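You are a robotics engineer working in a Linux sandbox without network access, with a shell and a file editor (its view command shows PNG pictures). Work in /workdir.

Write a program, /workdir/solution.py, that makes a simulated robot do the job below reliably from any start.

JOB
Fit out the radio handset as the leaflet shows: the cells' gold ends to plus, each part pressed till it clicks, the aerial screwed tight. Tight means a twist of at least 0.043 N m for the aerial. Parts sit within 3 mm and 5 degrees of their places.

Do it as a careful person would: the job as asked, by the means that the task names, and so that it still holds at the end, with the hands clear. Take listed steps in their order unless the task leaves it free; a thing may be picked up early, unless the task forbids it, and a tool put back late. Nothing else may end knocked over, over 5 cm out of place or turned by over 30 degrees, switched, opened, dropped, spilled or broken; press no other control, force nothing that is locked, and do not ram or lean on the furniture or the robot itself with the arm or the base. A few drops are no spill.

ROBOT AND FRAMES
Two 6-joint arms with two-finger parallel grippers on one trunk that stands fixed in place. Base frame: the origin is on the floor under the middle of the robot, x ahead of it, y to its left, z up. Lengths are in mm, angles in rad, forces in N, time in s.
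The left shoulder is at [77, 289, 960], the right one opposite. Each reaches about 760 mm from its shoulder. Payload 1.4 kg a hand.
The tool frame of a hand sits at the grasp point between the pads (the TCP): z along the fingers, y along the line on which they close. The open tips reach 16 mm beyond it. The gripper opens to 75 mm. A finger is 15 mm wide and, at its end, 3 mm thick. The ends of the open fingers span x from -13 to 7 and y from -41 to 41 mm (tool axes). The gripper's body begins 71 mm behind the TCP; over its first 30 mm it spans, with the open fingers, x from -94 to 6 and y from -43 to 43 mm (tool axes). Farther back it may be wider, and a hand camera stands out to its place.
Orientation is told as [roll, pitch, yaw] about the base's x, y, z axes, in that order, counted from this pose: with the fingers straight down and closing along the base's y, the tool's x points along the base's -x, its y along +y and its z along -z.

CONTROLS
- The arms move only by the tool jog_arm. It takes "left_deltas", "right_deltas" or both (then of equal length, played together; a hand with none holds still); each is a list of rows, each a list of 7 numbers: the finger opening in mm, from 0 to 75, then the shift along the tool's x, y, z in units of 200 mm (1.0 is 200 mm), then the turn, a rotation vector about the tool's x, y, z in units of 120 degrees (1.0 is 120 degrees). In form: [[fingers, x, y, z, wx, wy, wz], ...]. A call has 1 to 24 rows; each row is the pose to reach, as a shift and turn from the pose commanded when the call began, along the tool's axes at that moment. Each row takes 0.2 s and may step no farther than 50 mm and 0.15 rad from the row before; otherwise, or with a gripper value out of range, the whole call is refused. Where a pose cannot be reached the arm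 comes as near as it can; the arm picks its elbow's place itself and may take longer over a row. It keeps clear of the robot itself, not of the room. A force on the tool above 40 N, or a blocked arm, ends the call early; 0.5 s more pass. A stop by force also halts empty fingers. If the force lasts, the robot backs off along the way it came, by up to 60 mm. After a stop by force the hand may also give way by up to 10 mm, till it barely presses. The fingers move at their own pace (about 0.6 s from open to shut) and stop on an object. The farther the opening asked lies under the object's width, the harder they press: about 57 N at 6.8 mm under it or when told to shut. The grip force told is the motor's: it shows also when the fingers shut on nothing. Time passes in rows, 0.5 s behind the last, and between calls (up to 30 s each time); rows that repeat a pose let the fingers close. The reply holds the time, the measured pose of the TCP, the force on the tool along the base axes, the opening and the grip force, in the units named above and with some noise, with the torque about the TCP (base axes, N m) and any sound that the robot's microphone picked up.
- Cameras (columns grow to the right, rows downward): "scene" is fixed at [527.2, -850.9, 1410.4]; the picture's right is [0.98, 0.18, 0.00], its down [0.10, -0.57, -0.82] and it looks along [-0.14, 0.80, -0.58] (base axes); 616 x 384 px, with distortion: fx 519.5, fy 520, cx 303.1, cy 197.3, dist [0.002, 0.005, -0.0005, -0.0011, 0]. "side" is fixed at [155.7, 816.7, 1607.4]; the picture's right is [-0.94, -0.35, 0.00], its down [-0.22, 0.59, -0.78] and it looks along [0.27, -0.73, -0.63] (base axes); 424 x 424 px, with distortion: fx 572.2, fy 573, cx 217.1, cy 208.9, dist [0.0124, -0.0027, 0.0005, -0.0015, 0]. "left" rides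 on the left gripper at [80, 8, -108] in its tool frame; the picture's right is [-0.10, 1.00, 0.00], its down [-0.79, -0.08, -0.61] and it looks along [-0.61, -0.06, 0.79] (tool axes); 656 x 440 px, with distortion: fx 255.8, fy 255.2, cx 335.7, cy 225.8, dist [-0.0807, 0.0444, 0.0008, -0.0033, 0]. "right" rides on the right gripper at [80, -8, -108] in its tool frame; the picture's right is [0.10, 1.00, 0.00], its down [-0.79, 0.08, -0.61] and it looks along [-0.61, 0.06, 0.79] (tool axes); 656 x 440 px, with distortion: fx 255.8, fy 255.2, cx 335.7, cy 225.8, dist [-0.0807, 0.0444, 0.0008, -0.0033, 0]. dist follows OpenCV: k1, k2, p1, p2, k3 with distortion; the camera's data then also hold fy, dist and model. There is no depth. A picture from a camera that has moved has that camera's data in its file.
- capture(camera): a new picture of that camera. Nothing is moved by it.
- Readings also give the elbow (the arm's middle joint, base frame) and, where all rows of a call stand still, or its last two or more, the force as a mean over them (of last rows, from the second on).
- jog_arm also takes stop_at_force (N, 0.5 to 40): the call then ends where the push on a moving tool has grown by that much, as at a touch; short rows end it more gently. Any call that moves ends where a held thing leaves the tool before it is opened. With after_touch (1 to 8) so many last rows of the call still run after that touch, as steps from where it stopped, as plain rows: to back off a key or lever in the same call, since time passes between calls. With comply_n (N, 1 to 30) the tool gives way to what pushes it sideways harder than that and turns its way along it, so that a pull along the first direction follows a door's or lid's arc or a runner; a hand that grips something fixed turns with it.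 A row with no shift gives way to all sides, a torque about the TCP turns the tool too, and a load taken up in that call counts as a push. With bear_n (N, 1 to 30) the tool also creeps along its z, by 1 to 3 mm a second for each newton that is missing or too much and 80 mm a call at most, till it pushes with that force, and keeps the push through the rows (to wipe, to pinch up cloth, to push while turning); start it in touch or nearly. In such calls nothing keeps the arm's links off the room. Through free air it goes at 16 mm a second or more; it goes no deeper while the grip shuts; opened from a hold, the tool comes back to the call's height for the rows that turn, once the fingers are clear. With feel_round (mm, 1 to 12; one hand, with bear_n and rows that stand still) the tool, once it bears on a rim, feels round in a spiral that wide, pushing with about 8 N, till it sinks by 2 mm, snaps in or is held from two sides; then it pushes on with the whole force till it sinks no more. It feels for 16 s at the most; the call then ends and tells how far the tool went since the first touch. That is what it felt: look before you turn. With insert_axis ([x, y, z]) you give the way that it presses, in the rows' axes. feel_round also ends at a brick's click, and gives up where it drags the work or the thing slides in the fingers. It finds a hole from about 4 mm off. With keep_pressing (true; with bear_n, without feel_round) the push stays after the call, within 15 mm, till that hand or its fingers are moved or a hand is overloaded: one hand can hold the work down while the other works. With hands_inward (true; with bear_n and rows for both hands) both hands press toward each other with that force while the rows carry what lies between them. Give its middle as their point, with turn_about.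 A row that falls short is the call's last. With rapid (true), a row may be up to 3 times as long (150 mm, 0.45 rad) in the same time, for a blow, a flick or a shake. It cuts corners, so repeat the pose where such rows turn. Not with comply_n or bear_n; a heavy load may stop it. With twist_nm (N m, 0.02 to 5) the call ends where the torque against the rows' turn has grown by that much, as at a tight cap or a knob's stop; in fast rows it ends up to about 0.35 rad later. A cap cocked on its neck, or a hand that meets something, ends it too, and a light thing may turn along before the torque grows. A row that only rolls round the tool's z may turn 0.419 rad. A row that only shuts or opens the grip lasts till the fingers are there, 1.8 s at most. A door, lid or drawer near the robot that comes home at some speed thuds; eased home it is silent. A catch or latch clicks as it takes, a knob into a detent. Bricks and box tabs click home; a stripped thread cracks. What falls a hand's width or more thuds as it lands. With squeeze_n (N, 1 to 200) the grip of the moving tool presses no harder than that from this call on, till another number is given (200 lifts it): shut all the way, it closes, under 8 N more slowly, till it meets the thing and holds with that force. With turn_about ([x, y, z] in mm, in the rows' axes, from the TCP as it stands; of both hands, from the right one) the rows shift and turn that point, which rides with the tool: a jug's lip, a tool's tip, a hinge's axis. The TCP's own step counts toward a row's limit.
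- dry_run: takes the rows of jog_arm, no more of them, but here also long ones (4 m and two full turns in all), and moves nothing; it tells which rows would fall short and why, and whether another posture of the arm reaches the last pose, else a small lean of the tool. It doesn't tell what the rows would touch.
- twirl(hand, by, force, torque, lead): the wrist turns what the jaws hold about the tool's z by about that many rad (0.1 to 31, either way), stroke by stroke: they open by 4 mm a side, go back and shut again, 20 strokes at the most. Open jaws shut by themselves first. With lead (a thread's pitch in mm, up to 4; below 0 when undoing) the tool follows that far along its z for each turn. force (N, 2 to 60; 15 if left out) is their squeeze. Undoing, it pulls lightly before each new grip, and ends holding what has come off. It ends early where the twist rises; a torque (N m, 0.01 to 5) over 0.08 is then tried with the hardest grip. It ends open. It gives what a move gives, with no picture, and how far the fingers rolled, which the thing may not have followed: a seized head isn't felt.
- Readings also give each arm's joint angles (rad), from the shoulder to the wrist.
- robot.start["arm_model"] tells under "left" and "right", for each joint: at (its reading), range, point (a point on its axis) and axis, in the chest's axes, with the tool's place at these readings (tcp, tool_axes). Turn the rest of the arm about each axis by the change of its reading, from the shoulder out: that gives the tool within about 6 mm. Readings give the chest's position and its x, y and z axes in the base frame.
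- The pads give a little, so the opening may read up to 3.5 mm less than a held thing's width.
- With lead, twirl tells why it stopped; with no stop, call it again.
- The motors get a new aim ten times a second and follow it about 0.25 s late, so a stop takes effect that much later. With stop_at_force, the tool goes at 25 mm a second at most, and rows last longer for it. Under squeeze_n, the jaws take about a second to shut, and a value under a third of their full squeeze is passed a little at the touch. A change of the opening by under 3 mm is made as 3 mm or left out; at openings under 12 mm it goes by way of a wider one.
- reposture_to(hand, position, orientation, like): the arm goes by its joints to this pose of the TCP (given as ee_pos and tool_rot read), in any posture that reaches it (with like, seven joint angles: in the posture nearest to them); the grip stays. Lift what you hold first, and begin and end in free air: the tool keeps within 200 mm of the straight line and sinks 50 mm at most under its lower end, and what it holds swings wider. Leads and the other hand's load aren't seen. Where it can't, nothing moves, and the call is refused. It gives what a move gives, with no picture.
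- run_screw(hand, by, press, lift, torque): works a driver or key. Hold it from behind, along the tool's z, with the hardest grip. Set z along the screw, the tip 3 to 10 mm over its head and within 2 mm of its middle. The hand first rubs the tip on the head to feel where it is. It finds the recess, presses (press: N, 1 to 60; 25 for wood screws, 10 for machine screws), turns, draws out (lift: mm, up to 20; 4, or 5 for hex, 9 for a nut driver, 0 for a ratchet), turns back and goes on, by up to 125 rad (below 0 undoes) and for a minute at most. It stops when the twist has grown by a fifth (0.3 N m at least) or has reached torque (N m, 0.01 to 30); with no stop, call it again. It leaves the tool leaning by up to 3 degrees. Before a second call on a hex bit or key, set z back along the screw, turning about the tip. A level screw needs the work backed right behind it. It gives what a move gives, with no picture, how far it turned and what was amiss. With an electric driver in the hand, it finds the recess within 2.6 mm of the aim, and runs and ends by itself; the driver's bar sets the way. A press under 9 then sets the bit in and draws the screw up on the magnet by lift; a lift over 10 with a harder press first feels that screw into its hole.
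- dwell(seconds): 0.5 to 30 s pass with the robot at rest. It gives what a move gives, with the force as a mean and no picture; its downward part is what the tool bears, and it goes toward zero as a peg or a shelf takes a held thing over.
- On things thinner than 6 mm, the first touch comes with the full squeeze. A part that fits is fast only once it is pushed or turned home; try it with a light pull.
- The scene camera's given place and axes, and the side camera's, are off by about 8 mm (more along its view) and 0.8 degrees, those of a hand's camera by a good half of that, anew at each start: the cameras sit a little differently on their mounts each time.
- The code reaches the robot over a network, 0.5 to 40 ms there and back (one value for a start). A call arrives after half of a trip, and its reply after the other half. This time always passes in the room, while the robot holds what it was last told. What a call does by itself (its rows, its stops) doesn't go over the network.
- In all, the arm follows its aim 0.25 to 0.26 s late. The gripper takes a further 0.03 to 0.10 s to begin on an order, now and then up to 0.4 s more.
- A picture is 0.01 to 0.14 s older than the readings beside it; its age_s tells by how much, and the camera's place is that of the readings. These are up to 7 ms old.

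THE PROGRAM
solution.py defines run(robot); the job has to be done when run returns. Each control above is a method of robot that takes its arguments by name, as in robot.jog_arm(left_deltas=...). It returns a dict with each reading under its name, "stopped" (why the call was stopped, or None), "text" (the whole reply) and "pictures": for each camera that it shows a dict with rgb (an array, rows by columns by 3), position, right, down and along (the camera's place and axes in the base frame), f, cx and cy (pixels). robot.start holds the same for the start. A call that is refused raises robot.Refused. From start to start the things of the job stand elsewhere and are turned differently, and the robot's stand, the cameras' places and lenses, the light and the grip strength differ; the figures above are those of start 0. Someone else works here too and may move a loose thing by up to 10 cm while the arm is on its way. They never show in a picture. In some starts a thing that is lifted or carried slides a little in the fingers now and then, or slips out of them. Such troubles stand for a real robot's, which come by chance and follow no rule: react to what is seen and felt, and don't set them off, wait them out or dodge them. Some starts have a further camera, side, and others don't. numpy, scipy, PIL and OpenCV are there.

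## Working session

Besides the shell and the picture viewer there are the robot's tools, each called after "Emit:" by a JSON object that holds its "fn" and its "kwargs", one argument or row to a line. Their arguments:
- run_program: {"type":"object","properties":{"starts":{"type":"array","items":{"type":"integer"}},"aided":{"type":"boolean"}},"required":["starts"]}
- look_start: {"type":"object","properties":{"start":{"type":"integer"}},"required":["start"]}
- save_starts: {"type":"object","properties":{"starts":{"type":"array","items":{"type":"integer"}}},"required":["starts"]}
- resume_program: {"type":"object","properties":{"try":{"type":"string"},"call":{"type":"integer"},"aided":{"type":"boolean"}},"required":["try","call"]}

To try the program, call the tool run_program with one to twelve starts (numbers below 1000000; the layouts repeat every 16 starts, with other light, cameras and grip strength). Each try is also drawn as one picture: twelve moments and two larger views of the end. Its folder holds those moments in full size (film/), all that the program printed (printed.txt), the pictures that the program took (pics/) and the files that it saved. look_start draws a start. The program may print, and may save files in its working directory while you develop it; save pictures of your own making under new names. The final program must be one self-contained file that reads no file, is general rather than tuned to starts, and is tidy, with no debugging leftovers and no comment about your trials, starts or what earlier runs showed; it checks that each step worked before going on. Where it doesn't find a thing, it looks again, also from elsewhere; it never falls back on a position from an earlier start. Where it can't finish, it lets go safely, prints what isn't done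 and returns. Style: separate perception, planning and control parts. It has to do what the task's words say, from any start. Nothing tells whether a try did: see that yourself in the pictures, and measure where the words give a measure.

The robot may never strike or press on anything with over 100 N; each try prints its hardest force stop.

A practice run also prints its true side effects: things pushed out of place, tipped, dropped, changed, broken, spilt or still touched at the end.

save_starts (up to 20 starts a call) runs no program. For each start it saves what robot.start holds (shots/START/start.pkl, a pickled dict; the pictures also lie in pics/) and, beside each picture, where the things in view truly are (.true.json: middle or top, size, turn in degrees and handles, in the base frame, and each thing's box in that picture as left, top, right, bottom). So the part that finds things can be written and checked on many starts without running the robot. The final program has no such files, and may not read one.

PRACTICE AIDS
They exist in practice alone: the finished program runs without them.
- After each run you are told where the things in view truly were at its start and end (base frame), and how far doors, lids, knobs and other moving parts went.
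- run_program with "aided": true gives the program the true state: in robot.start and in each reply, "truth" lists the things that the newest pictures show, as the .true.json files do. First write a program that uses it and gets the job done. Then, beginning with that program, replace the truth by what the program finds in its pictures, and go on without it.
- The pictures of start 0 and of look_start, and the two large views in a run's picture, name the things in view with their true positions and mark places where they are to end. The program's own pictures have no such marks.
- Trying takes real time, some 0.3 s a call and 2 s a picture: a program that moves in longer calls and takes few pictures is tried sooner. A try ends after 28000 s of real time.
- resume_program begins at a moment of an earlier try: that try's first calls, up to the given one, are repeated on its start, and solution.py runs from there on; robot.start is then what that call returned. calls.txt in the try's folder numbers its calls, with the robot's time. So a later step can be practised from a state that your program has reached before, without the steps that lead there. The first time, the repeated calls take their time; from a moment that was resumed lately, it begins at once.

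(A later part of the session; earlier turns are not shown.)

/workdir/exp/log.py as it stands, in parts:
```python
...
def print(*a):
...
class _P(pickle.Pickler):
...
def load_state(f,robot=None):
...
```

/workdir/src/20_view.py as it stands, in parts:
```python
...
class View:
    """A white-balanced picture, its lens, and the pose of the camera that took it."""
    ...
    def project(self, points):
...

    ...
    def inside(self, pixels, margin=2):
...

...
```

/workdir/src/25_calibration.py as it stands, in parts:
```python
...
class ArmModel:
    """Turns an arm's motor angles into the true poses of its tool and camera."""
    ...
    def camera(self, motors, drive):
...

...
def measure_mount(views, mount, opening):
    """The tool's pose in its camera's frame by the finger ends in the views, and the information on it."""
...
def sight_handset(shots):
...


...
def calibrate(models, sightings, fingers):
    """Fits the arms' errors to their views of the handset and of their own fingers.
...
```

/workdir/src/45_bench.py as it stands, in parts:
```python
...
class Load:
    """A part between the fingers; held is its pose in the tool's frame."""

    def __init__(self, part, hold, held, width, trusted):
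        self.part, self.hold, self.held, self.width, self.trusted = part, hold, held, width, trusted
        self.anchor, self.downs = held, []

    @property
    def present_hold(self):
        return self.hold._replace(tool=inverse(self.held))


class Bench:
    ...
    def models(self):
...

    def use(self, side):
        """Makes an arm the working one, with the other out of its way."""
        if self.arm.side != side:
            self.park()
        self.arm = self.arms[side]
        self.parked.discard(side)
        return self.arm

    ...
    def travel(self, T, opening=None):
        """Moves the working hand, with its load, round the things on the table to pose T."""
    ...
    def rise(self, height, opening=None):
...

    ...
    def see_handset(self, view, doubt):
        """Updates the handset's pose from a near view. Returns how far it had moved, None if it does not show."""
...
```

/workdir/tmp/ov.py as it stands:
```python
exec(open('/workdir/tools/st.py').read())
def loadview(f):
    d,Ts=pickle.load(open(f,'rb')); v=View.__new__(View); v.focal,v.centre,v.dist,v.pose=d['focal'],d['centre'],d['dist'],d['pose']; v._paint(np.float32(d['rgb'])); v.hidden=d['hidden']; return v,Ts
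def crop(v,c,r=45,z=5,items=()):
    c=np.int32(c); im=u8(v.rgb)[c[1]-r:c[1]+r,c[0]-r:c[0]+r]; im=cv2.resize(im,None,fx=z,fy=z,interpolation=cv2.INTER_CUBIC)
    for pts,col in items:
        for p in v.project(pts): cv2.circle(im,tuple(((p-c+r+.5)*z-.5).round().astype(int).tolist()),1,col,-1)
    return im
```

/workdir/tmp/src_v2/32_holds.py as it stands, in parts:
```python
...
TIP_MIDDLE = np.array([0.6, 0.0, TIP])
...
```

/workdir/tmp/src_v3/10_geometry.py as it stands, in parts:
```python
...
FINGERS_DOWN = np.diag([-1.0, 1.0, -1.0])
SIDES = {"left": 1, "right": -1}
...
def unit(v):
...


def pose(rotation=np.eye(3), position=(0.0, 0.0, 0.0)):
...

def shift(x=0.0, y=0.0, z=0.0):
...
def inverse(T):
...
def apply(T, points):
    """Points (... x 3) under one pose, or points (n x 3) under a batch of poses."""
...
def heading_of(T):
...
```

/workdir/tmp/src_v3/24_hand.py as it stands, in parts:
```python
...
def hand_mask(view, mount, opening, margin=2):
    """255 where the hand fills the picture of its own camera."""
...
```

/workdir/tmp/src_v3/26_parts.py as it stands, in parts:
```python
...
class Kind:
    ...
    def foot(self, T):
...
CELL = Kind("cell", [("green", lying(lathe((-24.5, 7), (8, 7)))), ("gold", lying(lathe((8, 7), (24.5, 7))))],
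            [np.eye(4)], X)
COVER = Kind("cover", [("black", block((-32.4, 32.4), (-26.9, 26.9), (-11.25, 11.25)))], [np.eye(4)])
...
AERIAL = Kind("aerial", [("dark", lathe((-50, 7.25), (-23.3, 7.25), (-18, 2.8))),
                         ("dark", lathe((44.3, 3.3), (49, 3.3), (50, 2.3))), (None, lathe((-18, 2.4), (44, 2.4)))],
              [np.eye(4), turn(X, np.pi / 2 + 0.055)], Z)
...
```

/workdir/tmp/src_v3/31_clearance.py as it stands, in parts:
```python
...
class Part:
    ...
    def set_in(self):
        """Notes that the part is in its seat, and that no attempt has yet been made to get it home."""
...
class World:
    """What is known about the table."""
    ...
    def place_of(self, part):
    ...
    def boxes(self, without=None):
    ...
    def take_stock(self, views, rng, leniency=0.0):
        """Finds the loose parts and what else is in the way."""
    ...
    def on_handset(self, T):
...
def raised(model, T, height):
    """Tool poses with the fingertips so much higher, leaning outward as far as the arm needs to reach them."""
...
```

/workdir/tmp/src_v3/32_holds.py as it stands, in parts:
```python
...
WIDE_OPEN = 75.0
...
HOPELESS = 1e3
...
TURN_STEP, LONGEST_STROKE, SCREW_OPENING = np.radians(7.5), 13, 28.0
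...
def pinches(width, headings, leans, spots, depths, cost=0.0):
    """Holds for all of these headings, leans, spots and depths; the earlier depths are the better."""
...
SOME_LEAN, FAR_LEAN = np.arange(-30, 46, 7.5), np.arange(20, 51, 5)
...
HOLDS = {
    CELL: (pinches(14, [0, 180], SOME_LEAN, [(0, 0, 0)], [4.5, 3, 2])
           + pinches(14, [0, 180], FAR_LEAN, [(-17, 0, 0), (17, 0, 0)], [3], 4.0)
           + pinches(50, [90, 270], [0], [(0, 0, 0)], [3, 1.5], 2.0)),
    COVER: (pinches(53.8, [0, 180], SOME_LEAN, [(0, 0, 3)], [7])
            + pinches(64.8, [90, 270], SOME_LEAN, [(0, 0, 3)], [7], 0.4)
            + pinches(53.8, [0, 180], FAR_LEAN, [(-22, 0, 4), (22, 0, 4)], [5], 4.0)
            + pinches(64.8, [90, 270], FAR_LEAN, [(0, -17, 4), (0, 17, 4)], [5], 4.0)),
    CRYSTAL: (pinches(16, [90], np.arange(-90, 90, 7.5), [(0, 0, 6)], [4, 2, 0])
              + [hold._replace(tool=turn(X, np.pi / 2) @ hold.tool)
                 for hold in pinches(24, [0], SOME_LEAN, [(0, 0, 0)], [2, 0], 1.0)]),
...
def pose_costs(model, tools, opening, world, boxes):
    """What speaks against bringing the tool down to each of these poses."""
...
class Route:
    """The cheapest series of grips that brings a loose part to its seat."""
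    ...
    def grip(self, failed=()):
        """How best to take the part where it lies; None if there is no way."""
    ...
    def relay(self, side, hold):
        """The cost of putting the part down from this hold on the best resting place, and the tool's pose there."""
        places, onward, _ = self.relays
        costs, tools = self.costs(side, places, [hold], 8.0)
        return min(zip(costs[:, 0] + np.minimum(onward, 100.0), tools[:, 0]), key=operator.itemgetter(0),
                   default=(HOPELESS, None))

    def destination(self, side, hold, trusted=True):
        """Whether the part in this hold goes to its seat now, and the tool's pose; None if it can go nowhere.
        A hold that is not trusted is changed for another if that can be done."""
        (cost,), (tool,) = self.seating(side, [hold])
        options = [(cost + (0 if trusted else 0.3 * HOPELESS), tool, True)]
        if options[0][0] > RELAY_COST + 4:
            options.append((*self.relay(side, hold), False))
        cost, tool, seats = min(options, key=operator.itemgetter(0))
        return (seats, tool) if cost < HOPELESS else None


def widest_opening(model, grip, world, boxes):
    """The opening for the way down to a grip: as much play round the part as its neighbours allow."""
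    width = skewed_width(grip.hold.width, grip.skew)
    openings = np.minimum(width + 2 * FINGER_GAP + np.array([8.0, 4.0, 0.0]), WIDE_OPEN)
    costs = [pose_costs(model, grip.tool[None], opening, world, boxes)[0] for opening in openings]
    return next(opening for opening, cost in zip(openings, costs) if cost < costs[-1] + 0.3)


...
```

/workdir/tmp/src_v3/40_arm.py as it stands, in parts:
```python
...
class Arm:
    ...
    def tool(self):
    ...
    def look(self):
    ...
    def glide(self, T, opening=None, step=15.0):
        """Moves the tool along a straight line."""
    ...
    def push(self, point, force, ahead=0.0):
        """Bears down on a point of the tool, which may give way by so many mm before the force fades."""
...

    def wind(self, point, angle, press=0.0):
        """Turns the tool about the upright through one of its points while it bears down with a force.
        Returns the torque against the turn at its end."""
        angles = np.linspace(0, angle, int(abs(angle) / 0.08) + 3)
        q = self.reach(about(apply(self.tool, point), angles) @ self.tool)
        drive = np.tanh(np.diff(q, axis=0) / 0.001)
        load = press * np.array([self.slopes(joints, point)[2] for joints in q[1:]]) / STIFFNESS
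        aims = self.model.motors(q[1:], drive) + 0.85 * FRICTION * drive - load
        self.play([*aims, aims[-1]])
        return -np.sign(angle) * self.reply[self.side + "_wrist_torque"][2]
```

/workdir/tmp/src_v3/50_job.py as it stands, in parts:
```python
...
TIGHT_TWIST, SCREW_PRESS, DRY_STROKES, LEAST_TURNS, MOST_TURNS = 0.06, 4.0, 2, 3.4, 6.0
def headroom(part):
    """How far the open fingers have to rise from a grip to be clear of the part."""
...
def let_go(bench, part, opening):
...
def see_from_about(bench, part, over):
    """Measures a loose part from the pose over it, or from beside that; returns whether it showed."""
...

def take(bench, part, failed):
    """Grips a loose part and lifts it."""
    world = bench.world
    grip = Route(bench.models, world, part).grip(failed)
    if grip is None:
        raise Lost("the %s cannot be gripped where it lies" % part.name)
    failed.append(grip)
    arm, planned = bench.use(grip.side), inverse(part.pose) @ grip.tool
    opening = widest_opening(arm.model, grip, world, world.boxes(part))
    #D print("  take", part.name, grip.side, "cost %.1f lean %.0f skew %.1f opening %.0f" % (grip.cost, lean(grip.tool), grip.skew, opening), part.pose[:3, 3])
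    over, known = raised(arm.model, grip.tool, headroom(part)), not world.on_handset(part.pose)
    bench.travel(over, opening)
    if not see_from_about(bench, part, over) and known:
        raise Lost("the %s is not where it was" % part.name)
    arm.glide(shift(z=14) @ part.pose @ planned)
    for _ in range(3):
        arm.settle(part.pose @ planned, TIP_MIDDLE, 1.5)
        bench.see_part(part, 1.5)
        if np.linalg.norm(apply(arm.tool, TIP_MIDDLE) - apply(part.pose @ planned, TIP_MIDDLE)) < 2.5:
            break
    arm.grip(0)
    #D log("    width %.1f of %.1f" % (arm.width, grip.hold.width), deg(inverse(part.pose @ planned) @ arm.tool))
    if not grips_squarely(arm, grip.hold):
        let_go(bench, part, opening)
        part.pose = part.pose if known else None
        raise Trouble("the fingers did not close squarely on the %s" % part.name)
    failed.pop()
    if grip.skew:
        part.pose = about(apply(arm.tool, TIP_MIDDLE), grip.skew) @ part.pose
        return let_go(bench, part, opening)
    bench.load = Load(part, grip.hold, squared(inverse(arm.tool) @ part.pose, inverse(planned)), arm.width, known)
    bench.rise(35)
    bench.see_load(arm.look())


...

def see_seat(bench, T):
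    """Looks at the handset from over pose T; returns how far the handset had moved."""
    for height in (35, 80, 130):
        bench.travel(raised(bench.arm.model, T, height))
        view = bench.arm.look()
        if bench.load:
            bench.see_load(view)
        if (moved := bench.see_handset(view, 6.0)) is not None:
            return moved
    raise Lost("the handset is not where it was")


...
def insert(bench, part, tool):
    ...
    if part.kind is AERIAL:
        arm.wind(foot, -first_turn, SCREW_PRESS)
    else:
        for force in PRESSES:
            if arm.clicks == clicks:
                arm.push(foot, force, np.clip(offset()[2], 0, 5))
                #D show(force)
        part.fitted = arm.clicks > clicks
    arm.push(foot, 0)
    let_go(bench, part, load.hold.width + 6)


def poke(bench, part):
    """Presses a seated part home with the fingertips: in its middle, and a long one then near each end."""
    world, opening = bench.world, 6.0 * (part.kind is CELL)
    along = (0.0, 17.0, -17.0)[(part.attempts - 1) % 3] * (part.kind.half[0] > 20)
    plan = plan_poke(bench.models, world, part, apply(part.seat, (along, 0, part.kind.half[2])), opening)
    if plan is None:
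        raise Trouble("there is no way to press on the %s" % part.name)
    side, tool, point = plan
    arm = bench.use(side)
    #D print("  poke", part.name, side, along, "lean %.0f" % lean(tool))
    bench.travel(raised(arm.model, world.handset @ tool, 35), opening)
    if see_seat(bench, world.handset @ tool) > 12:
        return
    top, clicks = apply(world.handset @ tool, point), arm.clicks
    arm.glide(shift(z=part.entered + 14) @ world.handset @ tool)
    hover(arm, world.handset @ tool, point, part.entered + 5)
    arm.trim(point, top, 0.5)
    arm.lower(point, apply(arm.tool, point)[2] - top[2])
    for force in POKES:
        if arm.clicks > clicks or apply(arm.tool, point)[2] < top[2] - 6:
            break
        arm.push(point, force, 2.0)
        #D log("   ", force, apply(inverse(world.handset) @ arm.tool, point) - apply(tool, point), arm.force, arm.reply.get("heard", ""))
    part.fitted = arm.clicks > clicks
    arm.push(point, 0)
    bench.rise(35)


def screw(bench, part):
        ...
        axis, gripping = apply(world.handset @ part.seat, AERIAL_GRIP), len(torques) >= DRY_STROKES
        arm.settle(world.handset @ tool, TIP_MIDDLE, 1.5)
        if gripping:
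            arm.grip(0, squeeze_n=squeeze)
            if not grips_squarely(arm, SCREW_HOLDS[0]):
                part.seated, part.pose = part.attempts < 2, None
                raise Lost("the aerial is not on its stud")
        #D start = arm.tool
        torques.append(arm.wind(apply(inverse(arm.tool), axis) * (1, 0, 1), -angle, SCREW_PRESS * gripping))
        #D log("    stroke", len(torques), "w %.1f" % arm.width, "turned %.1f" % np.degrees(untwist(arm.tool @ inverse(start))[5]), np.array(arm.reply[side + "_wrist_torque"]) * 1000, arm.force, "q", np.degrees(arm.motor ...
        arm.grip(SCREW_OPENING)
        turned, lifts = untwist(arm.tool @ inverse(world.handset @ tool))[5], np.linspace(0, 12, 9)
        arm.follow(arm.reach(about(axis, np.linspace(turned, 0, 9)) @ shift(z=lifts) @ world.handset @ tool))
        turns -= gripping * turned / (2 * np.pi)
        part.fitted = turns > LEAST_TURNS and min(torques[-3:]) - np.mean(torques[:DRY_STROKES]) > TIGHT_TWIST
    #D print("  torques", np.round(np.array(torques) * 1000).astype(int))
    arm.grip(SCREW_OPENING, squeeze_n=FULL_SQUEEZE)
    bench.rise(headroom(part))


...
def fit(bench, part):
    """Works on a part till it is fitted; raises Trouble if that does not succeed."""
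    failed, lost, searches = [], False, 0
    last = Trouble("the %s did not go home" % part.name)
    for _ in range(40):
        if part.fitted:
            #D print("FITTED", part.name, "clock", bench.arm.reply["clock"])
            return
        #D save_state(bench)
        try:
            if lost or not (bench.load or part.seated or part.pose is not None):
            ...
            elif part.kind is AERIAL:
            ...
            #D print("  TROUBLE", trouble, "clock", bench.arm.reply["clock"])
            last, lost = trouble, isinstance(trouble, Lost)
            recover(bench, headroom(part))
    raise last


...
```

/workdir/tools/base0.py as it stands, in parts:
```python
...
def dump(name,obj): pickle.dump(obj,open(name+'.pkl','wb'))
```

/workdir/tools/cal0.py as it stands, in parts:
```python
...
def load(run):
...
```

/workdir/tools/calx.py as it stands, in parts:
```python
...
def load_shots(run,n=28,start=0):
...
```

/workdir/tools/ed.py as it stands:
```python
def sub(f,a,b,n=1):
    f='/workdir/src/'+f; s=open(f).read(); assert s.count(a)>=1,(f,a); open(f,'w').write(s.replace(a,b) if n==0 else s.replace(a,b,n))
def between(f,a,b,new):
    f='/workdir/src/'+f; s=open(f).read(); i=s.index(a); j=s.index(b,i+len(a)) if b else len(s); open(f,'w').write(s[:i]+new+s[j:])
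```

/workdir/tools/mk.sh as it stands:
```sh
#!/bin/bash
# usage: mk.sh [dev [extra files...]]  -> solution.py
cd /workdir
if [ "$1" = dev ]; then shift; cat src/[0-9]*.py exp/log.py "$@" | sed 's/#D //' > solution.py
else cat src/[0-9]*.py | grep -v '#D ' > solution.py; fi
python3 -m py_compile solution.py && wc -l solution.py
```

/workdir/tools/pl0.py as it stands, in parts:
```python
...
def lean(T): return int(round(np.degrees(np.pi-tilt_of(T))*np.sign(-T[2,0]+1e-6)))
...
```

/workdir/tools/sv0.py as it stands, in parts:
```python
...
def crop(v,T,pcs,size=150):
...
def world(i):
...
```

```bash
cd /workdir && cat > tmp/e.py <<'EOF'
exec(open('/workdir/tools/ed.py').read())
sub('50_job.py','''    over, known = raised(arm.model, grip.tool, headroom(part)), not world.on_handset(part.pose)
    bench.travel(over, opening)
    if not see_from_about(bench, part, over) and known:
''','''    over, on_handset = raised(arm.model, grip.tool, headroom(part)), world.on_handset(part.pose)
    bench.travel(over, opening)
    if not (seen := see_from_about(bench, part, over)) and not on_handset:
''')
sub('50_job.py','part.pose = part.pose if known else None','part.pose = None if on_handset else part.pose')
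sub('50_job.py','''inverse(planned)), arm.width, known)
''','''inverse(planned)), arm.width, seen)
    if on_handset and lifts_handset(bench):
        part.set_in()
        part.fitted = np.linalg.norm((part.pose - world.place_of(part))[:2, 3]) < 3
        return let_go(bench, part, opening)
''')
sub('50_job.py','def take(bench, part, failed):','''def lifts_handset(bench):
    """Tries by a light pull whether the handset comes along with the load."""
    arm, start = bench.arm, bench.arm.tool
    shows = bench.see_handset(arm.look(), 6.0) is not None
    bench.rise(16)
    moved = bench.see_handset(arm.look(), 6.0)
    if lifted := shows and (moved is None or moved > 6):
        arm.glide(start, step=5.0)
        bench.see_handset(arm.look(), 12.0)
    return lifted


def take(bench, part, failed):''')
between('50_job.py','def see_seat(','        view = bench.arm.look()','''def see_seat(bench, T):
    """Looks at the handset from over pose T, or else from farther back; returns how far the handset had moved."""
    for lookout in lookouts(bench.arm.model, bench.world, T, bench.arm.width):
        bench.travel(lookout)
''')
sub('32_holds.py','def widest_opening(','''def lookouts(model, world, T, opening):
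    """A pose over tool pose T, and then those farther back along the camera's line of sight that are free."""
    over = raised(model, T, 35)
    back = unit((over @ model.mount)[:3, 3] - apply(T, TIP_MIDDLE))
    farther = raised(model, pose(position=np.outer((45, 100), back)) @ over, 0)
    return [over, *farther[pose_costs(model, farther, opening, world, world.boxes()) < HOPELESS]]


def widest_opening(''')
sub('50_job.py','''        torques.append(arm.wind(apply(inverse(arm.tool), axis) * (1, 0, 1), -angle, SCREW_PRESS * gripping))
''','''        torques.append(arm.wind(apply(inverse(arm.tool), axis) * (1, 0, 1), -angle, SCREW_PRESS * gripping))
''')
sub('50_job.py','''        arm.grip(SCREW_OPENING)
        turned,''','''        arm.relax()
        arm.grip(SCREW_OPENING)
        turned,''')
sub('50_job.py','arm.push(foot, 0)','arm.relax()')
sub('50_job.py','arm.push(point, 0)','arm.relax()')
sub('40_arm.py','    def wind(self','''    def relax(self):
        self.push(TIP_MIDDLE, 0.0)

    def wind(self''')
sub('50_job.py','''    failed, lost, searches = [], False, 0
''','''    failed, lost, searches, clicks = [], False, 0, bench.clicks
''')
sub('50_job.py','''            last, lost = trouble, isinstance(trouble, Lost)
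''','''            last, lost = trouble, isinstance(trouble, Lost)
            if bench.clicks > clicks and part.kind is not AERIAL:
                bench.load, part.seated, part.fitted = None, True, True
''')
sub('45_bench.py','    def use(self, side):','''    @property
    def clicks(self):
        return sum(arm.clicks for arm in self.arms.values())

    def use(self, side):''')
between('32_holds.py','        places, onward, _ = self.relays\n        costs, tools = self.costs(side, places, [hold], 8.0)','    def destination','''        places, onward, _ = self.relays
        # as a last resort it is let go just over the table, turned as it hangs
        kind, hanging = self.part.kind, pose(FINGERS_DOWN @ hold.tool[:3, :3].T)
        spots = np.unique(places[:, :2, 3].round(), axis=0)
        drops = shift(*spots.T, self.world.table - kind.foot(hanging) + np.array([[3.0], [9.0]])) @ hanging
        costs, tools = self.costs(side, np.concatenate([places, *drops]), [hold], 8.0)
        costs = costs[:, 0] + np.append(np.minimum(onward, 100.0), np.repeat([400.0, 450.0], len(spots)))
        return min(zip(costs, tools[:, 0]), key=operator.itemgetter(0), default=(HOPELESS, None))

''')
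EOF
python3 tmp/e.py; grep -h -o "heard[^,]*\|snap.*\|thud.*" runs/0[34]*/log.txt | sort | uniq -c; tools/lg.sh 041_start6 | grep -v 'held False\|path\| trim \|fits\|handset moved' | cut -c1-170 | head -50; tools/lg.sh 041_start0 | grep -v 'held False\|path\| trim \|fits\|handset moved' | cut -c1-170 | head -60
```

```text
      1 heard'
    120 snap
      1 snap')]
calibrated 25 misfit 1.05 [524.4 143.0 738.0] 91.83064425486305 [True, True]
  found cell [([524.0, -220.0, 745.0], 0.83), ([695.0, -15.0, 745.0], 0.58)]
  found cover [([675.0, 103.0, 749.0], 0.93)]
  found crystal [([437.0, 77.0, 742.0], 1.0)]
  found red knob [([427.0, 209.0, 748.0], 1.0)]
  found blue knob [([493.0, -152.0, 748.0], 1.0)]
  found aerial [([590.0, -33.0, 796.0], 0.95)]
  @73 
  take first cell right cost 8.5 lean 15 skew 0.0 opening 34 [523.9 -220.5 744.8]
    part [2.7 -2.3 -0.1 -0.1 -0.1 -0.1] d001
    part [0.2 -1.1 -1.2 -0.1 -0.1 1.2] d002
    part [0.6 -0.4 -0.6 -0.1 -0.1 0.0] d003
    width 12.8 of 14.0 [0.3 -1.0 -2.1 0.1 0.1 -0.2]
  @84 
  deliver first cell relay lean 14 [437.7 17.2 758.3]
  @91 
  take first cell left cost 1.5 lean 0 skew 0.0 opening 34 [439.2 19.7 745.0]
    part [-2.9 -3.5 -0.6 0.1 -0.1 0.6] d006
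    part [0.2 0.3 -0.5 0.1 -0.1 0.8] d007
    width 12.8 of 14.0 [0.4 0.1 -1.2 0.3 -0.0 1.0]
  @104 
  deliver first cell seat lean 13 [530.3 146.7 798.1]
    in 1 [-3.6 0.8 6.2 0.1 -0.2 0.0] [-0.2 -0.2 1.4] w 12.8 
    3.5 [0.7 1.9 0.6 0.5 0.2 0.0] [6.7 -3.4 -0.3] w 12.8 
    -2.0 [0.7 0.7 -1.0 -0.0 0.2 -0.1] [3.7 -2.6 0.5] w 12.8 
  @115 
  poke first cell left 0.0 lean 0
    8 [-1.1 -2.7 3.2] [1.7 -1.0 7.0] 
    14 [-1.6 -1.3 -3.8] [0.0 -1.6 10.0] snap
FITTED first cell clock 279.4
  @133 
  TROUBLE the second cell cannot be gripped where it lies clock 279.4
  @136 
  look round 0
  found cell [([695.0, -16.0, 745.0], 0.61), ([524.0, 142.0, 783.0], 0.54)]
  found cover [([675.0, 102.0, 749.0], 0.95), ([773.0, -110.0, 784.0], 0.7), ([774.0, -10.0, 792.0], 0.65)]
  found crystal [([438.0, 76.0, 742.0], 1.0)]
  found red knob [([427.0, 208.0, 748.0], 1.0)]
  found blue knob [([494.0, -153.0, 748.0], 1.0)]
  found aerial [([590.0, -33.0, 796.0], 0.99)]
  @165 
  TROUBLE the second cell cannot be gripped where it lies clock 328.0
  @167 
  look round 1
  found cell [([695.0, -15.0, 745.0], 0.64), ([529.0, 143.0, 780.0], 0.49)]
  found cover [([675.0, 102.0, 749.0], 0.93)]
  found crystal [([437.0, 77.0, 742.0], 1.0)]
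  found red knob [([427.0, 209.0, 748.0], 1.0)]
  found blue knob [([493.0, -153.0, 748.0], 1.0)]
  found aerial [([590.0, -33.0, 796.0], 0.98)]
calibrated 17 misfit 0.86 [521.8 -42.4 736.2] -15.687308753922768 [True, True]
  found cell [([552.0, -260.0, 743.0], 0.87), ([536.0, -181.0, 743.0], 0.74)]
  found cover [([467.0, 126.0, 747.0], 1.0)]
  found crystal [([382.0, -51.0, 740.0], 0.99)]
  found red knob [([339.0, 30.0, 746.0], 1.0)]
  found blue knob [([373.0, 155.0, 746.0], 0.99)]
  found aerial [([491.0, -200.0, 794.0], 0.96)]
  @74 
  take first cell right cost 1.9 lean 7 skew 0.0 opening 34 [535.6 -180.6 742.9]
    part None d001
    part [2.3 -1.9 0.1 -0.0 0.1 -0.1] d002
    part None d003
    width 12.9 of 14.0 [-1.0 -0.7 -0.9 0.2 0.0 -0.0]
   STOP [[276, 1147, 918, 976, 1614, -82], [269, 1117, 894, 1005, 1607, -78], [269, 1106, 885, 1025, 1607, -78], [269, 1097, 875, 1043, 1607, -78], [268, 1090, 866, 1059,
  TROUBLE the right arm stopped: stopped in row 8 (right hand): the held thing left the tool; the commanded pose is now the measured one clock 192.2
  @91 
  look round 0
  found cell [([553.0, -259.0, 743.0], 0.7), ([536.0, -181.0, 742.0], 0.67)]
  found cover [([468.0, 127.0, 747.0], 0.98)]
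  found crystal [([382.0, -51.0, 740.0], 0.98)]
  found red knob [([340.0, 31.0, 746.0], 1.0)]
  found blue knob [([373.0, 154.0, 746.0], 1.0)]
  found aerial [([491.0, -200.0, 794.0], 0.9)]
  @120 
  take first cell right cost 2.1 lean 4 skew 0.0 opening 34 [535.7 -181.3 742.3]
    part [-2.8 0.7 1.6 0.0 -0.1 -0.4] d004
    part [-0.9 0.5 1.6 0.0 -0.1 -0.0] d005
    part [-0.5 -0.5 1.0 0.0 -0.1 -0.3] d006
    width 12.9 of 14.0 [0.8 1.1 1.4 -0.1 0.3 -0.1]
  @135 
  deliver first cell seat lean 28 [517.4 -47.1 791.5]
    in -1 [3.7 1.3 6.1 0.3 0.1 0.1] [0.7 -0.3 2.0] w 12.9 
    3.5 [0.3 0.4 0.3 0.4 -0.6 -0.5] [6.8 3.8 -0.1] w 12.9 
    -2.0 [0.7 -0.3 -1.1 0.3 -0.8 -0.6] [5.7 2.0 1.3] w 12.9 
  @148 
  poke first cell right 0.0 lean 22
    8 [1.7 0.6 4.3] [-1.1 -1.1 5.5] 
    14 [1.0 -1.8 1.3] [2.2 0.8 13.1] 
    20 [-0.0 -2.4 -0.0] [0.1 1.7 20.0] 
    25 [-2.3 -3.9 -3.5] [0.4 0.7 24.6] 
    30 [-3.5 -6.0 -9.1] [2.1 0.5 29.7] 
  @172 
  poke first cell right 17.0 lean 22
    8 [0.9 0.3 2.7] [-1.0 -1.4 5.2] 
    14 [-0.4 0.6 1.3] [-1.4 -0.8 12.3] 
   STOP [[536, 1195, 916, 1005, 1845, 750], [537, 1208, 923, 1011, 1841, 750], [537, 1221, 931, 1016, 1837, 750], [537, 1221, 931, 1016, 1837, 750]] [535.7 1093.8 854.8 9
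  TROUBLE the right arm stopped: stopped in row 4 (right hand): the force on the tool passed its limit at 40 N (the readings are from after the stop); the commanded pose 
  @196 
  poke first cell right -17.0 lean 15
    8 [-0.5 0.1 0.6] [2.7 0.8 7.4] 
    14 [-1.0 -0.4 -0.9] [-1.0 -1.5 11.5] 
    20 [-2.1 -0.5 -2.1] [-3.9 -3.0 20.7] 
    25 [-4.7 -2.0 -4.7] [1.8 0.4 24.6] 
    30 [-6.3 -3.8 -10.8] [1.6 -0.3 27.6] 
  @213 
  poke first cell right 0.0 lean 22
    8 [-0.3 -0.2 -1.6] [1.2 0.9 7.0] 
    14 [-1.1 -0.7 -2.8] [-0.4 -1.1 12.4] 
    20 [-2.5 -0.7 -3.9] [-0.5 -1.5 19.1] 
    25 [-3.7 -3.0 -6.6] [-2.5 -1.4 24.5] 
```

```bash
cd /workdir && cat >> tools/calx.py <<'EOF'
def prep(run):
    b,shots=load_shots(run); models={s:ArmModel(s,a.model.told_mount) for s,a in b.arms.items()}
    fingers={side: measure_mount([shot.view for shot in shots if shot.side == side], model.told_mount,WIDE_OPEN) for side, model in models.items()}
    m,H,mis=calibrate(models,sight_handset(shots),fingers)
    for side,motors,drive,view in shots:
        b.arms[side].model=m[side]; view.pose=m[side].camera(motors,drive); view.hidden=hand_mask(view,m[side].mount,WIDE_OPEN)
    b.world=World(H); b.world.take_stock([s.view for s in shots],b.rng); return b,shots
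EOF
cat > tmp/t19.py <<'EOF'
exec(open('/workdir/tools/calx.py').read())
b,shots=prep('041_start6'); _P(open('/workdir/tmp/b6.pkl','wb')).dump(b); w=b.world
print('leaflet',w.leaflet.pose.round(2),w.leaflet.half)
for p in w.parts:
    g=Route(b.models,w,p).grip(); print(p.name,p.pose[:3,3],'%.0f'%np.degrees(heading_of(p.pose)),g and (g.side,round(g.cost,1),round(lean(g.tool)),g.skew), apply(inverse(w.leaflet.pose),p.pose[:3,3])-w.leaflet.half*Z)
EOF
python3 tmp/t19.py; python3 - <<'EOF'
import cv2,numpy as np
a=cv2.resize(cv2.imread('/workdir/runs/041_start6/pics/000_scene.png'),None,fx=2.2,fy=2.2); cv2.imwrite('/workdir/tmp/a.png',a)
EOF
```

```text
leaflet [[   0.0    0.5   -0.9  857.2]
 [  -1.0    0.0   -0.0 -233.1]
 [   0.0    0.9    0.5  856.9]
 [   0.0    0.0    0.0    1.0]] [497.9 160.0  41.5]
first cell [ 518.7 -233.6  745.0] 137 ('right', np.float64(8.6), 8, 0.0) [  -4.5 -267.7  193.9]
second cell [695.2 -33.3 745.0] -13 None [-202.1 -176.9   39.1]
cover [678.1  85.1 749.2] 71 None [-320.9 -181.2   54.5]
crystal [440.2  65.2 742.3] 170 ('left', np.float64(16.7), -30, -0.3) [-304.5 -307.5  256.5]
red knob [433.2 197.8 748.3] -14 ('left', np.float64(1.6), -15, 0.0) [-437.1 -305.0  263.8]
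blue knob [ 490.1 -164.7  748.2] -3 ('left', np.float64(4.6), 37, 0.0) [ -73.8 -279.0  219.3]
aerial [590.0 -48.3 796.0] -1 ('right', np.float64(5.1), 37, 0.0) [-188.8 -186.3  155.8]
```

View /workdir/tmp/a.png

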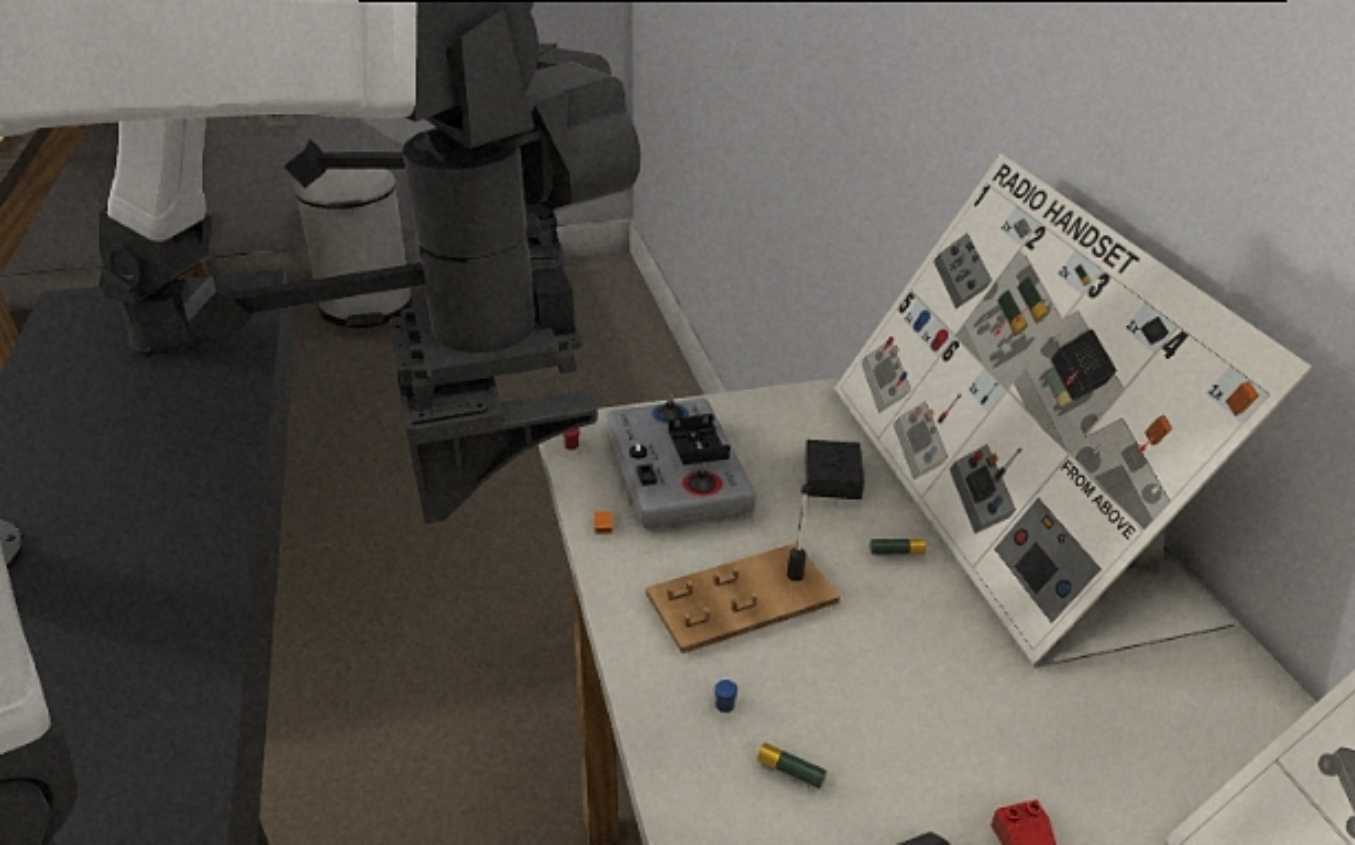

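```bash
cd /workdir && cat > tmp/t20.py <<'EOF'
exec(open('/workdir/tools/calx.py').read())
ims=[]
for n in range(16):
    s=pickle.load(open(f'/workdir/shots/{n}/start.pkl','rb'))
    for cam in ('scene','side'):
        if cam not in s['pictures']: continue
        v=View(s['pictures'][cam])
        for side in SIDES:
            T=pose(Rotation.from_euler("xyz", s[side + "_tool_rot"]).as_matrix() @ FINGERS_DOWN,s[side+'_ee_pos']); c=apply(T,(60,0,-118)); p=v.project(c); d=apply(inverse(v.pose),c)[2]
            r=int(90*v.focal[0]/d)
            if v.inside(p,r+1) and d<750:
                im=crop(v,p,r,4); q=(v.project(apply(T,(88,0,-118)))-np.int32(p)+r)*4
                im=np.uint8((im/255)**.6*255); cv2.circle(im,tuple(np.int32(q).tolist()),int(32*4*v.focal[0]/d),(255,0,0),1); ims.append((d,cv2.resize(im,(380,380))))
ims=[i for _,i in sorted(ims,key=lambda x:x[0])][:15]; print(len(ims))
while len(ims)%5: ims.append(0*ims[0])
sv('a',np.vstack([np.hstack(ims[i:i+5]) for i in range(0,len(ims),5)]))
EOF
python3 tmp/t20.py
```

```text
13
```

View /workdir/tmp/a.png

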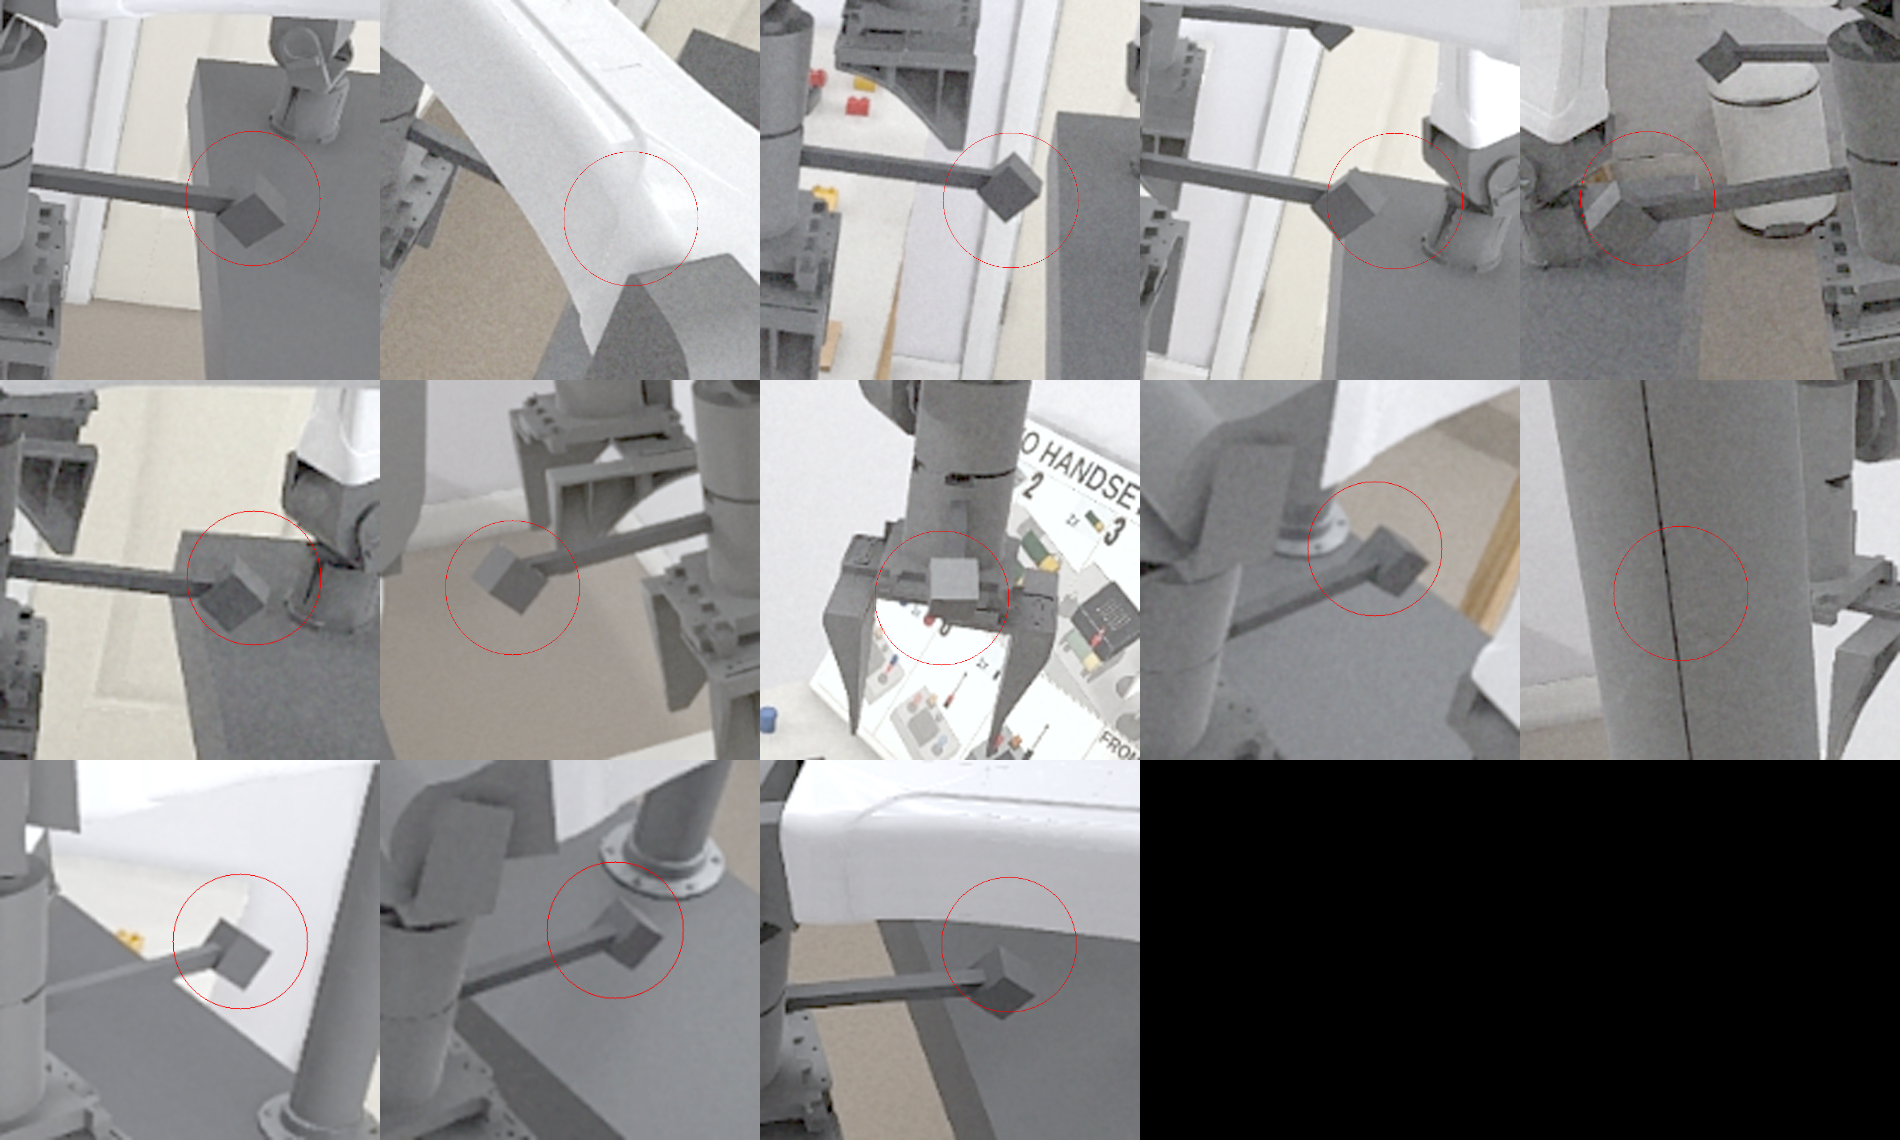

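```bash
cd /workdir && cat > tmp/e.py <<'EOF'
exec(open('/workdir/tools/ed.py').read())
between('31_clearance.py',"# the gripper's body, its motor and its camera",'def hand_balls','''# the gripper's body, its motor, and its camera on a stalk
BODY_BALLS = np.array([(x, y, -86, 20) for x in (-8, -44, -80) for y in (-32, 0, 32)]
                      + [(-44, 0, -125, 38), (-44, 0, -166, 42), (88, -7, -118, 17), (88, 7, -118, 17)]
                      + [(x, 0, -120, 12) for x in (8, 33, 58)])


''')
EOF
python3 tmp/e.py; cat > tmp/t21.py <<'EOF'
exec(open('/workdir/tools/calx.py').read())
b=load_state('/workdir/tmp/b6.pkl'); w=b.world
def show(tag):
  for p in w.parts[1:3]:
    t=time.time(); g=Route(b.models,w,p).grip(); print(tag,p.name,g and (g.side,round(g.cost,1),round(lean(g.tool)),g.skew,g.hold.width,apply(g.hold.tool,TIP_MIDDLE)),'%.1f s'%(time.time()-t))
show('now')
FAR=np.arange(20,56,5)
HOLDS[CELL]+=pinches(14,[0,180],FAR[3:],[(-21,0,0),(21,0,0)],[2],6.0)
HOLDS[COVER]+=pinches(53.8, [0, 180], FAR[3:], [(-27, 0, 6), (27, 0, 6)], [4], 6.0)+ pinches(64.8, [90, 270], FAR[3:], [(0, -22, 6), (0, 22, 6)], [4], 6.0)
show('more')
w.parts[-1].pose=None; show('no aerial')
EOF
python3 tmp/t21.py
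```

```text
now second cell None 1.2 s
now cover None 0.2 s
more second cell None 1.3 s
more cover ('left', np.float64(16.2), 35, 0.0, 64.8, array([  0.0, -19.7,   2.7])) 0.3 s
no aerial second cell None 1.3 s
no aerial cover ('left', np.float64(16.2), 35, 0.0, 64.8, array([  0.0, -19.7,   2.7])) 0.3 s
```

```bash
cd /workdir && cat > tmp/e.py <<'EOF'
exec(open('/workdir/tools/ed.py').read())
sub('32_holds.py','''           + pinches(50, [90, 270]''','''           + pinches(14, [0, 180], FAR_LEAN[3:], [(-21, 0, 0), (21, 0, 0)], [2], 7.0)
           + pinches(50, [90, 270]''')
sub('32_holds.py','''[(0, -17, 4), (0, 17, 4)], [5], 4.0)),''','''[(0, -17, 4), (0, 17, 4)], [5], 4.0)
            + pinches(53.8, [0, 180], FAR_LEAN[2:], [(-29, 0, 6), (29, 0, 6)], [4], 7.0)
            + pinches(64.8, [90, 270], FAR_LEAN[2:], [(0, -23, 6), (0, 23, 6)], [4], 7.0)),''')
EOF
python3 tmp/e.py; tools/mk.sh dev; rm -rf runs/032_start4/pics
```

```text
2447 solution.py
```

Emit:
{"fn": "run_program", "kwargs": {
  "starts": [16,17,18,19,28,29,30,31]
}}

```text
start 16: the simulator could not run this start; take another

start 17: the program ran to its end; ended at 1315 s after 597 calls; force stops 0; side effects: none; picture: runs/043_start17/film.png
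truly, at the start (base frame, mm): radio handset middle [522.0, 122.0, 767.0], turned -148.0 degrees; green cell middle [470.0, -12.0, 752.0], turned -93.0 degrees; green cell middle [447.0, -125.0, 747.0], turned 16.0 degrees; cell cover middle [352.0, 49.0, 752.0], turned 43.0 degrees; crystal middle [346.0, 222.0, 744.0], turned -102.0 degrees; red stick knob middle [389.0, 289.0, 750.0], turned 104.0 degrees; blue stick knob middle [544.0, 309.0, 750.0], turned 7.0 degrees; aerial middle [492.0, -62.0, 798.0], turned -90.0 degrees; yellow two-by-two sloped brick middle [405.0, -315.0, 752.0], turned 87.0 degrees; toy wheel middle [485.0, -411.0, 754.0], turned to 0.0 degrees (shut 0.0, open 360.0); red two-by-two sloped brick middle [480.0, -315.0, 752.0], turned 92.0 degrees; black two-by-two sloped brick middle [405.0, -225.0, 752.0], turned 94.0 degrees; toy wheel middle [485.0, -509.0, 754.0], turned to 0.0 degrees (shut 0.0, open 360.0); dark grey wheeled base middle [525.0, -460.0, 758.0], turned -90.0 degrees; black two-by-two sloped brick middle [480.0, -225.0, 752.0], turned 97.0 degrees; toy wheel middle [565.0, -411.0, 754.0], turned to 0.0 degrees (shut 0.0, open 360.0)
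truly, at the end (base frame, mm): radio handset middle [521.0, 123.0, 767.0], turned -148.0 degrees; green cell middle [502.0, 153.0, 781.0], turned -146.0 degrees; green cell middle [518.0, 128.0, 781.0], turned -148.0 degrees; cell cover middle [510.0, 140.0, 782.0], turned 32.0 degrees; crystal middle [576.0, 109.0, 782.0], turned 32.0 degrees; red stick knob middle [568.0, 161.0, 794.0], turned 127.0 degrees; blue stick knob middle [465.0, 98.0, 794.0], turned 47.0 degrees; aerial middle [542.0, 89.0, 825.0], turned -30.0 degrees; yellow two-by-two sloped brick middle [405.0, -315.0, 752.0], turned 87.0 degrees; black two-by-two sloped brick middle [405.0, -225.0, 752.0], turned 94.0 degrees; red two-by-two sloped brick middle [480.0, -315.0, 752.0], turned 92.0 degrees; black two-by-two sloped brick middle [480.0, -225.0, 752.0], turned 97.0 degrees; toy wheel middle [485.0, -411.0, 754.0], turned to 0.0 degrees (shut 0.0, open 360.0); dark grey wheeled base middle [525.0, -460.0, 758.0], turned -90.0 degrees; grey two-by-four building plate middle [555.0, -315.0, 745.0], turned -82.0 degrees; red two-by-two sloped brick middle [555.0, -225.0, 752.0], turned -90.0 degrees
truly, parts that move: toy wheel turns from 0 (shut) to 360 (open) degrees: 0 at the start, 0 to 0 on the way, 0 at the end; toy wheel turns from 0 (shut) to 360 (open) degrees: 0 at the start, 0 to 0 on the way, 0 at the end; toy wheel turns from 0 (shut) to 360 (open) degrees: 0 at the start, 0 to 0 on the way, 0 at the end; toy wheel turns from 0 (shut) to 360 (open) degrees: 0 at the start, 0 to 0 on the way, 0 at the end
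  TROUBLE the red knob is not where it was clock 725.2
  look round 0
The handset is fitted out.

start 18: the program ran to its end; ended at 1090 s after 511 calls; force stops 0; side effects: none; picture: runs/043_start18/film.png
truly, at the start (base frame, mm): radio handset middle [477.0, -79.0, 767.0], turned 149.0 degrees; green cell middle [627.0, 7.0, 747.0], turned -23.0 degrees; green cell middle [354.0, 1.0, 747.0], turned -66.0 degrees; cell cover middle [548.0, 58.0, 752.0], turned -26.0 degrees; crystal middle [421.0, 90.0, 744.0], turned -153.0 degrees; red stick knob middle [446.0, 167.0, 750.0], turned 113.0 degrees; blue stick knob middle [361.0, 63.0, 750.0], turned -59.0 degrees; aerial middle [689.0, -168.0, 798.0], turned -49.0 degrees; leaflet middle [735.0, 156.0, 873.0], turned -40.0 degrees; cell holder middle [650.0, -203.0, 750.0], turned -49.0 degrees
truly, at the end (base frame, mm): radio handset middle [478.0, -80.0, 767.0], turned 150.0 degrees; green cell middle [496.0, -49.0, 781.0], turned 149.0 degrees; green cell middle [481.0, -75.0, 781.0], turned 149.0 degrees; cell cover middle [489.0, -62.0, 782.0], turned -30.0 degrees; crystal middle [493.0, -136.0, 782.0], turned 150.0 degrees; red stick knob middle [534.0, -103.0, 794.0], turned 68.0 degrees; blue stick knob middle [430.0, -44.0, 794.0], turned -24.0 degrees; aerial middle [459.0, -115.0, 825.0], turned -10.0 degrees
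truly, parts that move: toy wheel turns from 0 (shut) to 360 (open) degrees: 0 at the start, 0 to 0 on the way, 0 at the end; toy wheel turns from 0 (shut) to 360 (open) degrees: 0 at the start, 0 to 0 on the way, 0 at the end; toy wheel turns from 0 (shut) to 360 (open) degrees: 0 at the start, 0 to 0 on the way, 0 at the end
The handset is fitted out.

start 19: the simulator could not run this start; take another

start 28: the simulator could not run this start; take another

start 29: the simulator could not run this start; take another

start 30: the simulator could not run this start; take another

start 31: the simulator could not run this start; take another
```

```bash
cd /workdir; ls -d runs/04[3-9]*; for d in runs/043*; do echo $d $(ls $d | wc -l); done; python3 tools/sm.py 043; df -h /workdir | tail -1; free -g | head -2; grep -c . solution.py; grep -h calibrated runs/043*/log.txt
```

```text
runs/043_start16
runs/043_start17
runs/043_start18
runs/043_start19
runs/043_start28
runs/043_start29
runs/043_start30
runs/043_start31
runs/043_start16 4
runs/043_start17 125
runs/043_start18 119
runs/043_start19 4
runs/043_start28 4
runs/043_start29 4
runs/043_start30 4
runs/043_start31 4
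043_start16 trims 0 
043_start17 trims 79 fir:p1 sec:p1 cov:t1 cry:t7r1 !the red knob is not where it was red:t1 blu:t1 [ 60 40 40 80 100 50 70 70 80 90 100 150 170 300 200] aer:t1
043_start18 trims 30 fir:p1 sec:r1p1 cov:t1 cry:t2r1 red:t1 blu:t1 [ 60 50 80 60 50 60 40 30 80 20 70 80 190 190 320] aer:t1
043_start19 trims 0 
043_start28 trims 0 
043_start29 trims 0 
043_start30 trims 0 
043_start31 trims 0 
/dev/vda        252G  5.8G   76G   8% /
               total        used        free      shared  buff/cache   available
Mem:               3           0           3           0           0           3
2032
calibrated 18 misfit 0.86 [512.0 -41.2 737.9] -15.113631376975277 [True, True]
calibrated 16 misfit 0.75 [521.2 121.6 738.9] -147.80362684258822 [True, True]
calibrated 20 misfit 0.77 [477.6 -78.2 737.7] 148.7329732127045 [True, True]
calibrated 16 misfit 0.80 [482.5 114.2 740.8] 7.813424425730944 [True, True]
calibrated 18 misfit 0.85 [343.6  84.0 740.5] -146.67208613533737 [True, True]
calibrated 21 misfit 0.84 [454.5 110.2 739.4] -89.90532603356132 [True, True]
calibrated 22 misfit 0.99 [466.3   8.7 738.2] -79.43293549986198 [True, True]
calibrated 15 misfit 0.90 [539.2  67.6 739.2] 171.5599615852325 [True, True]
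```

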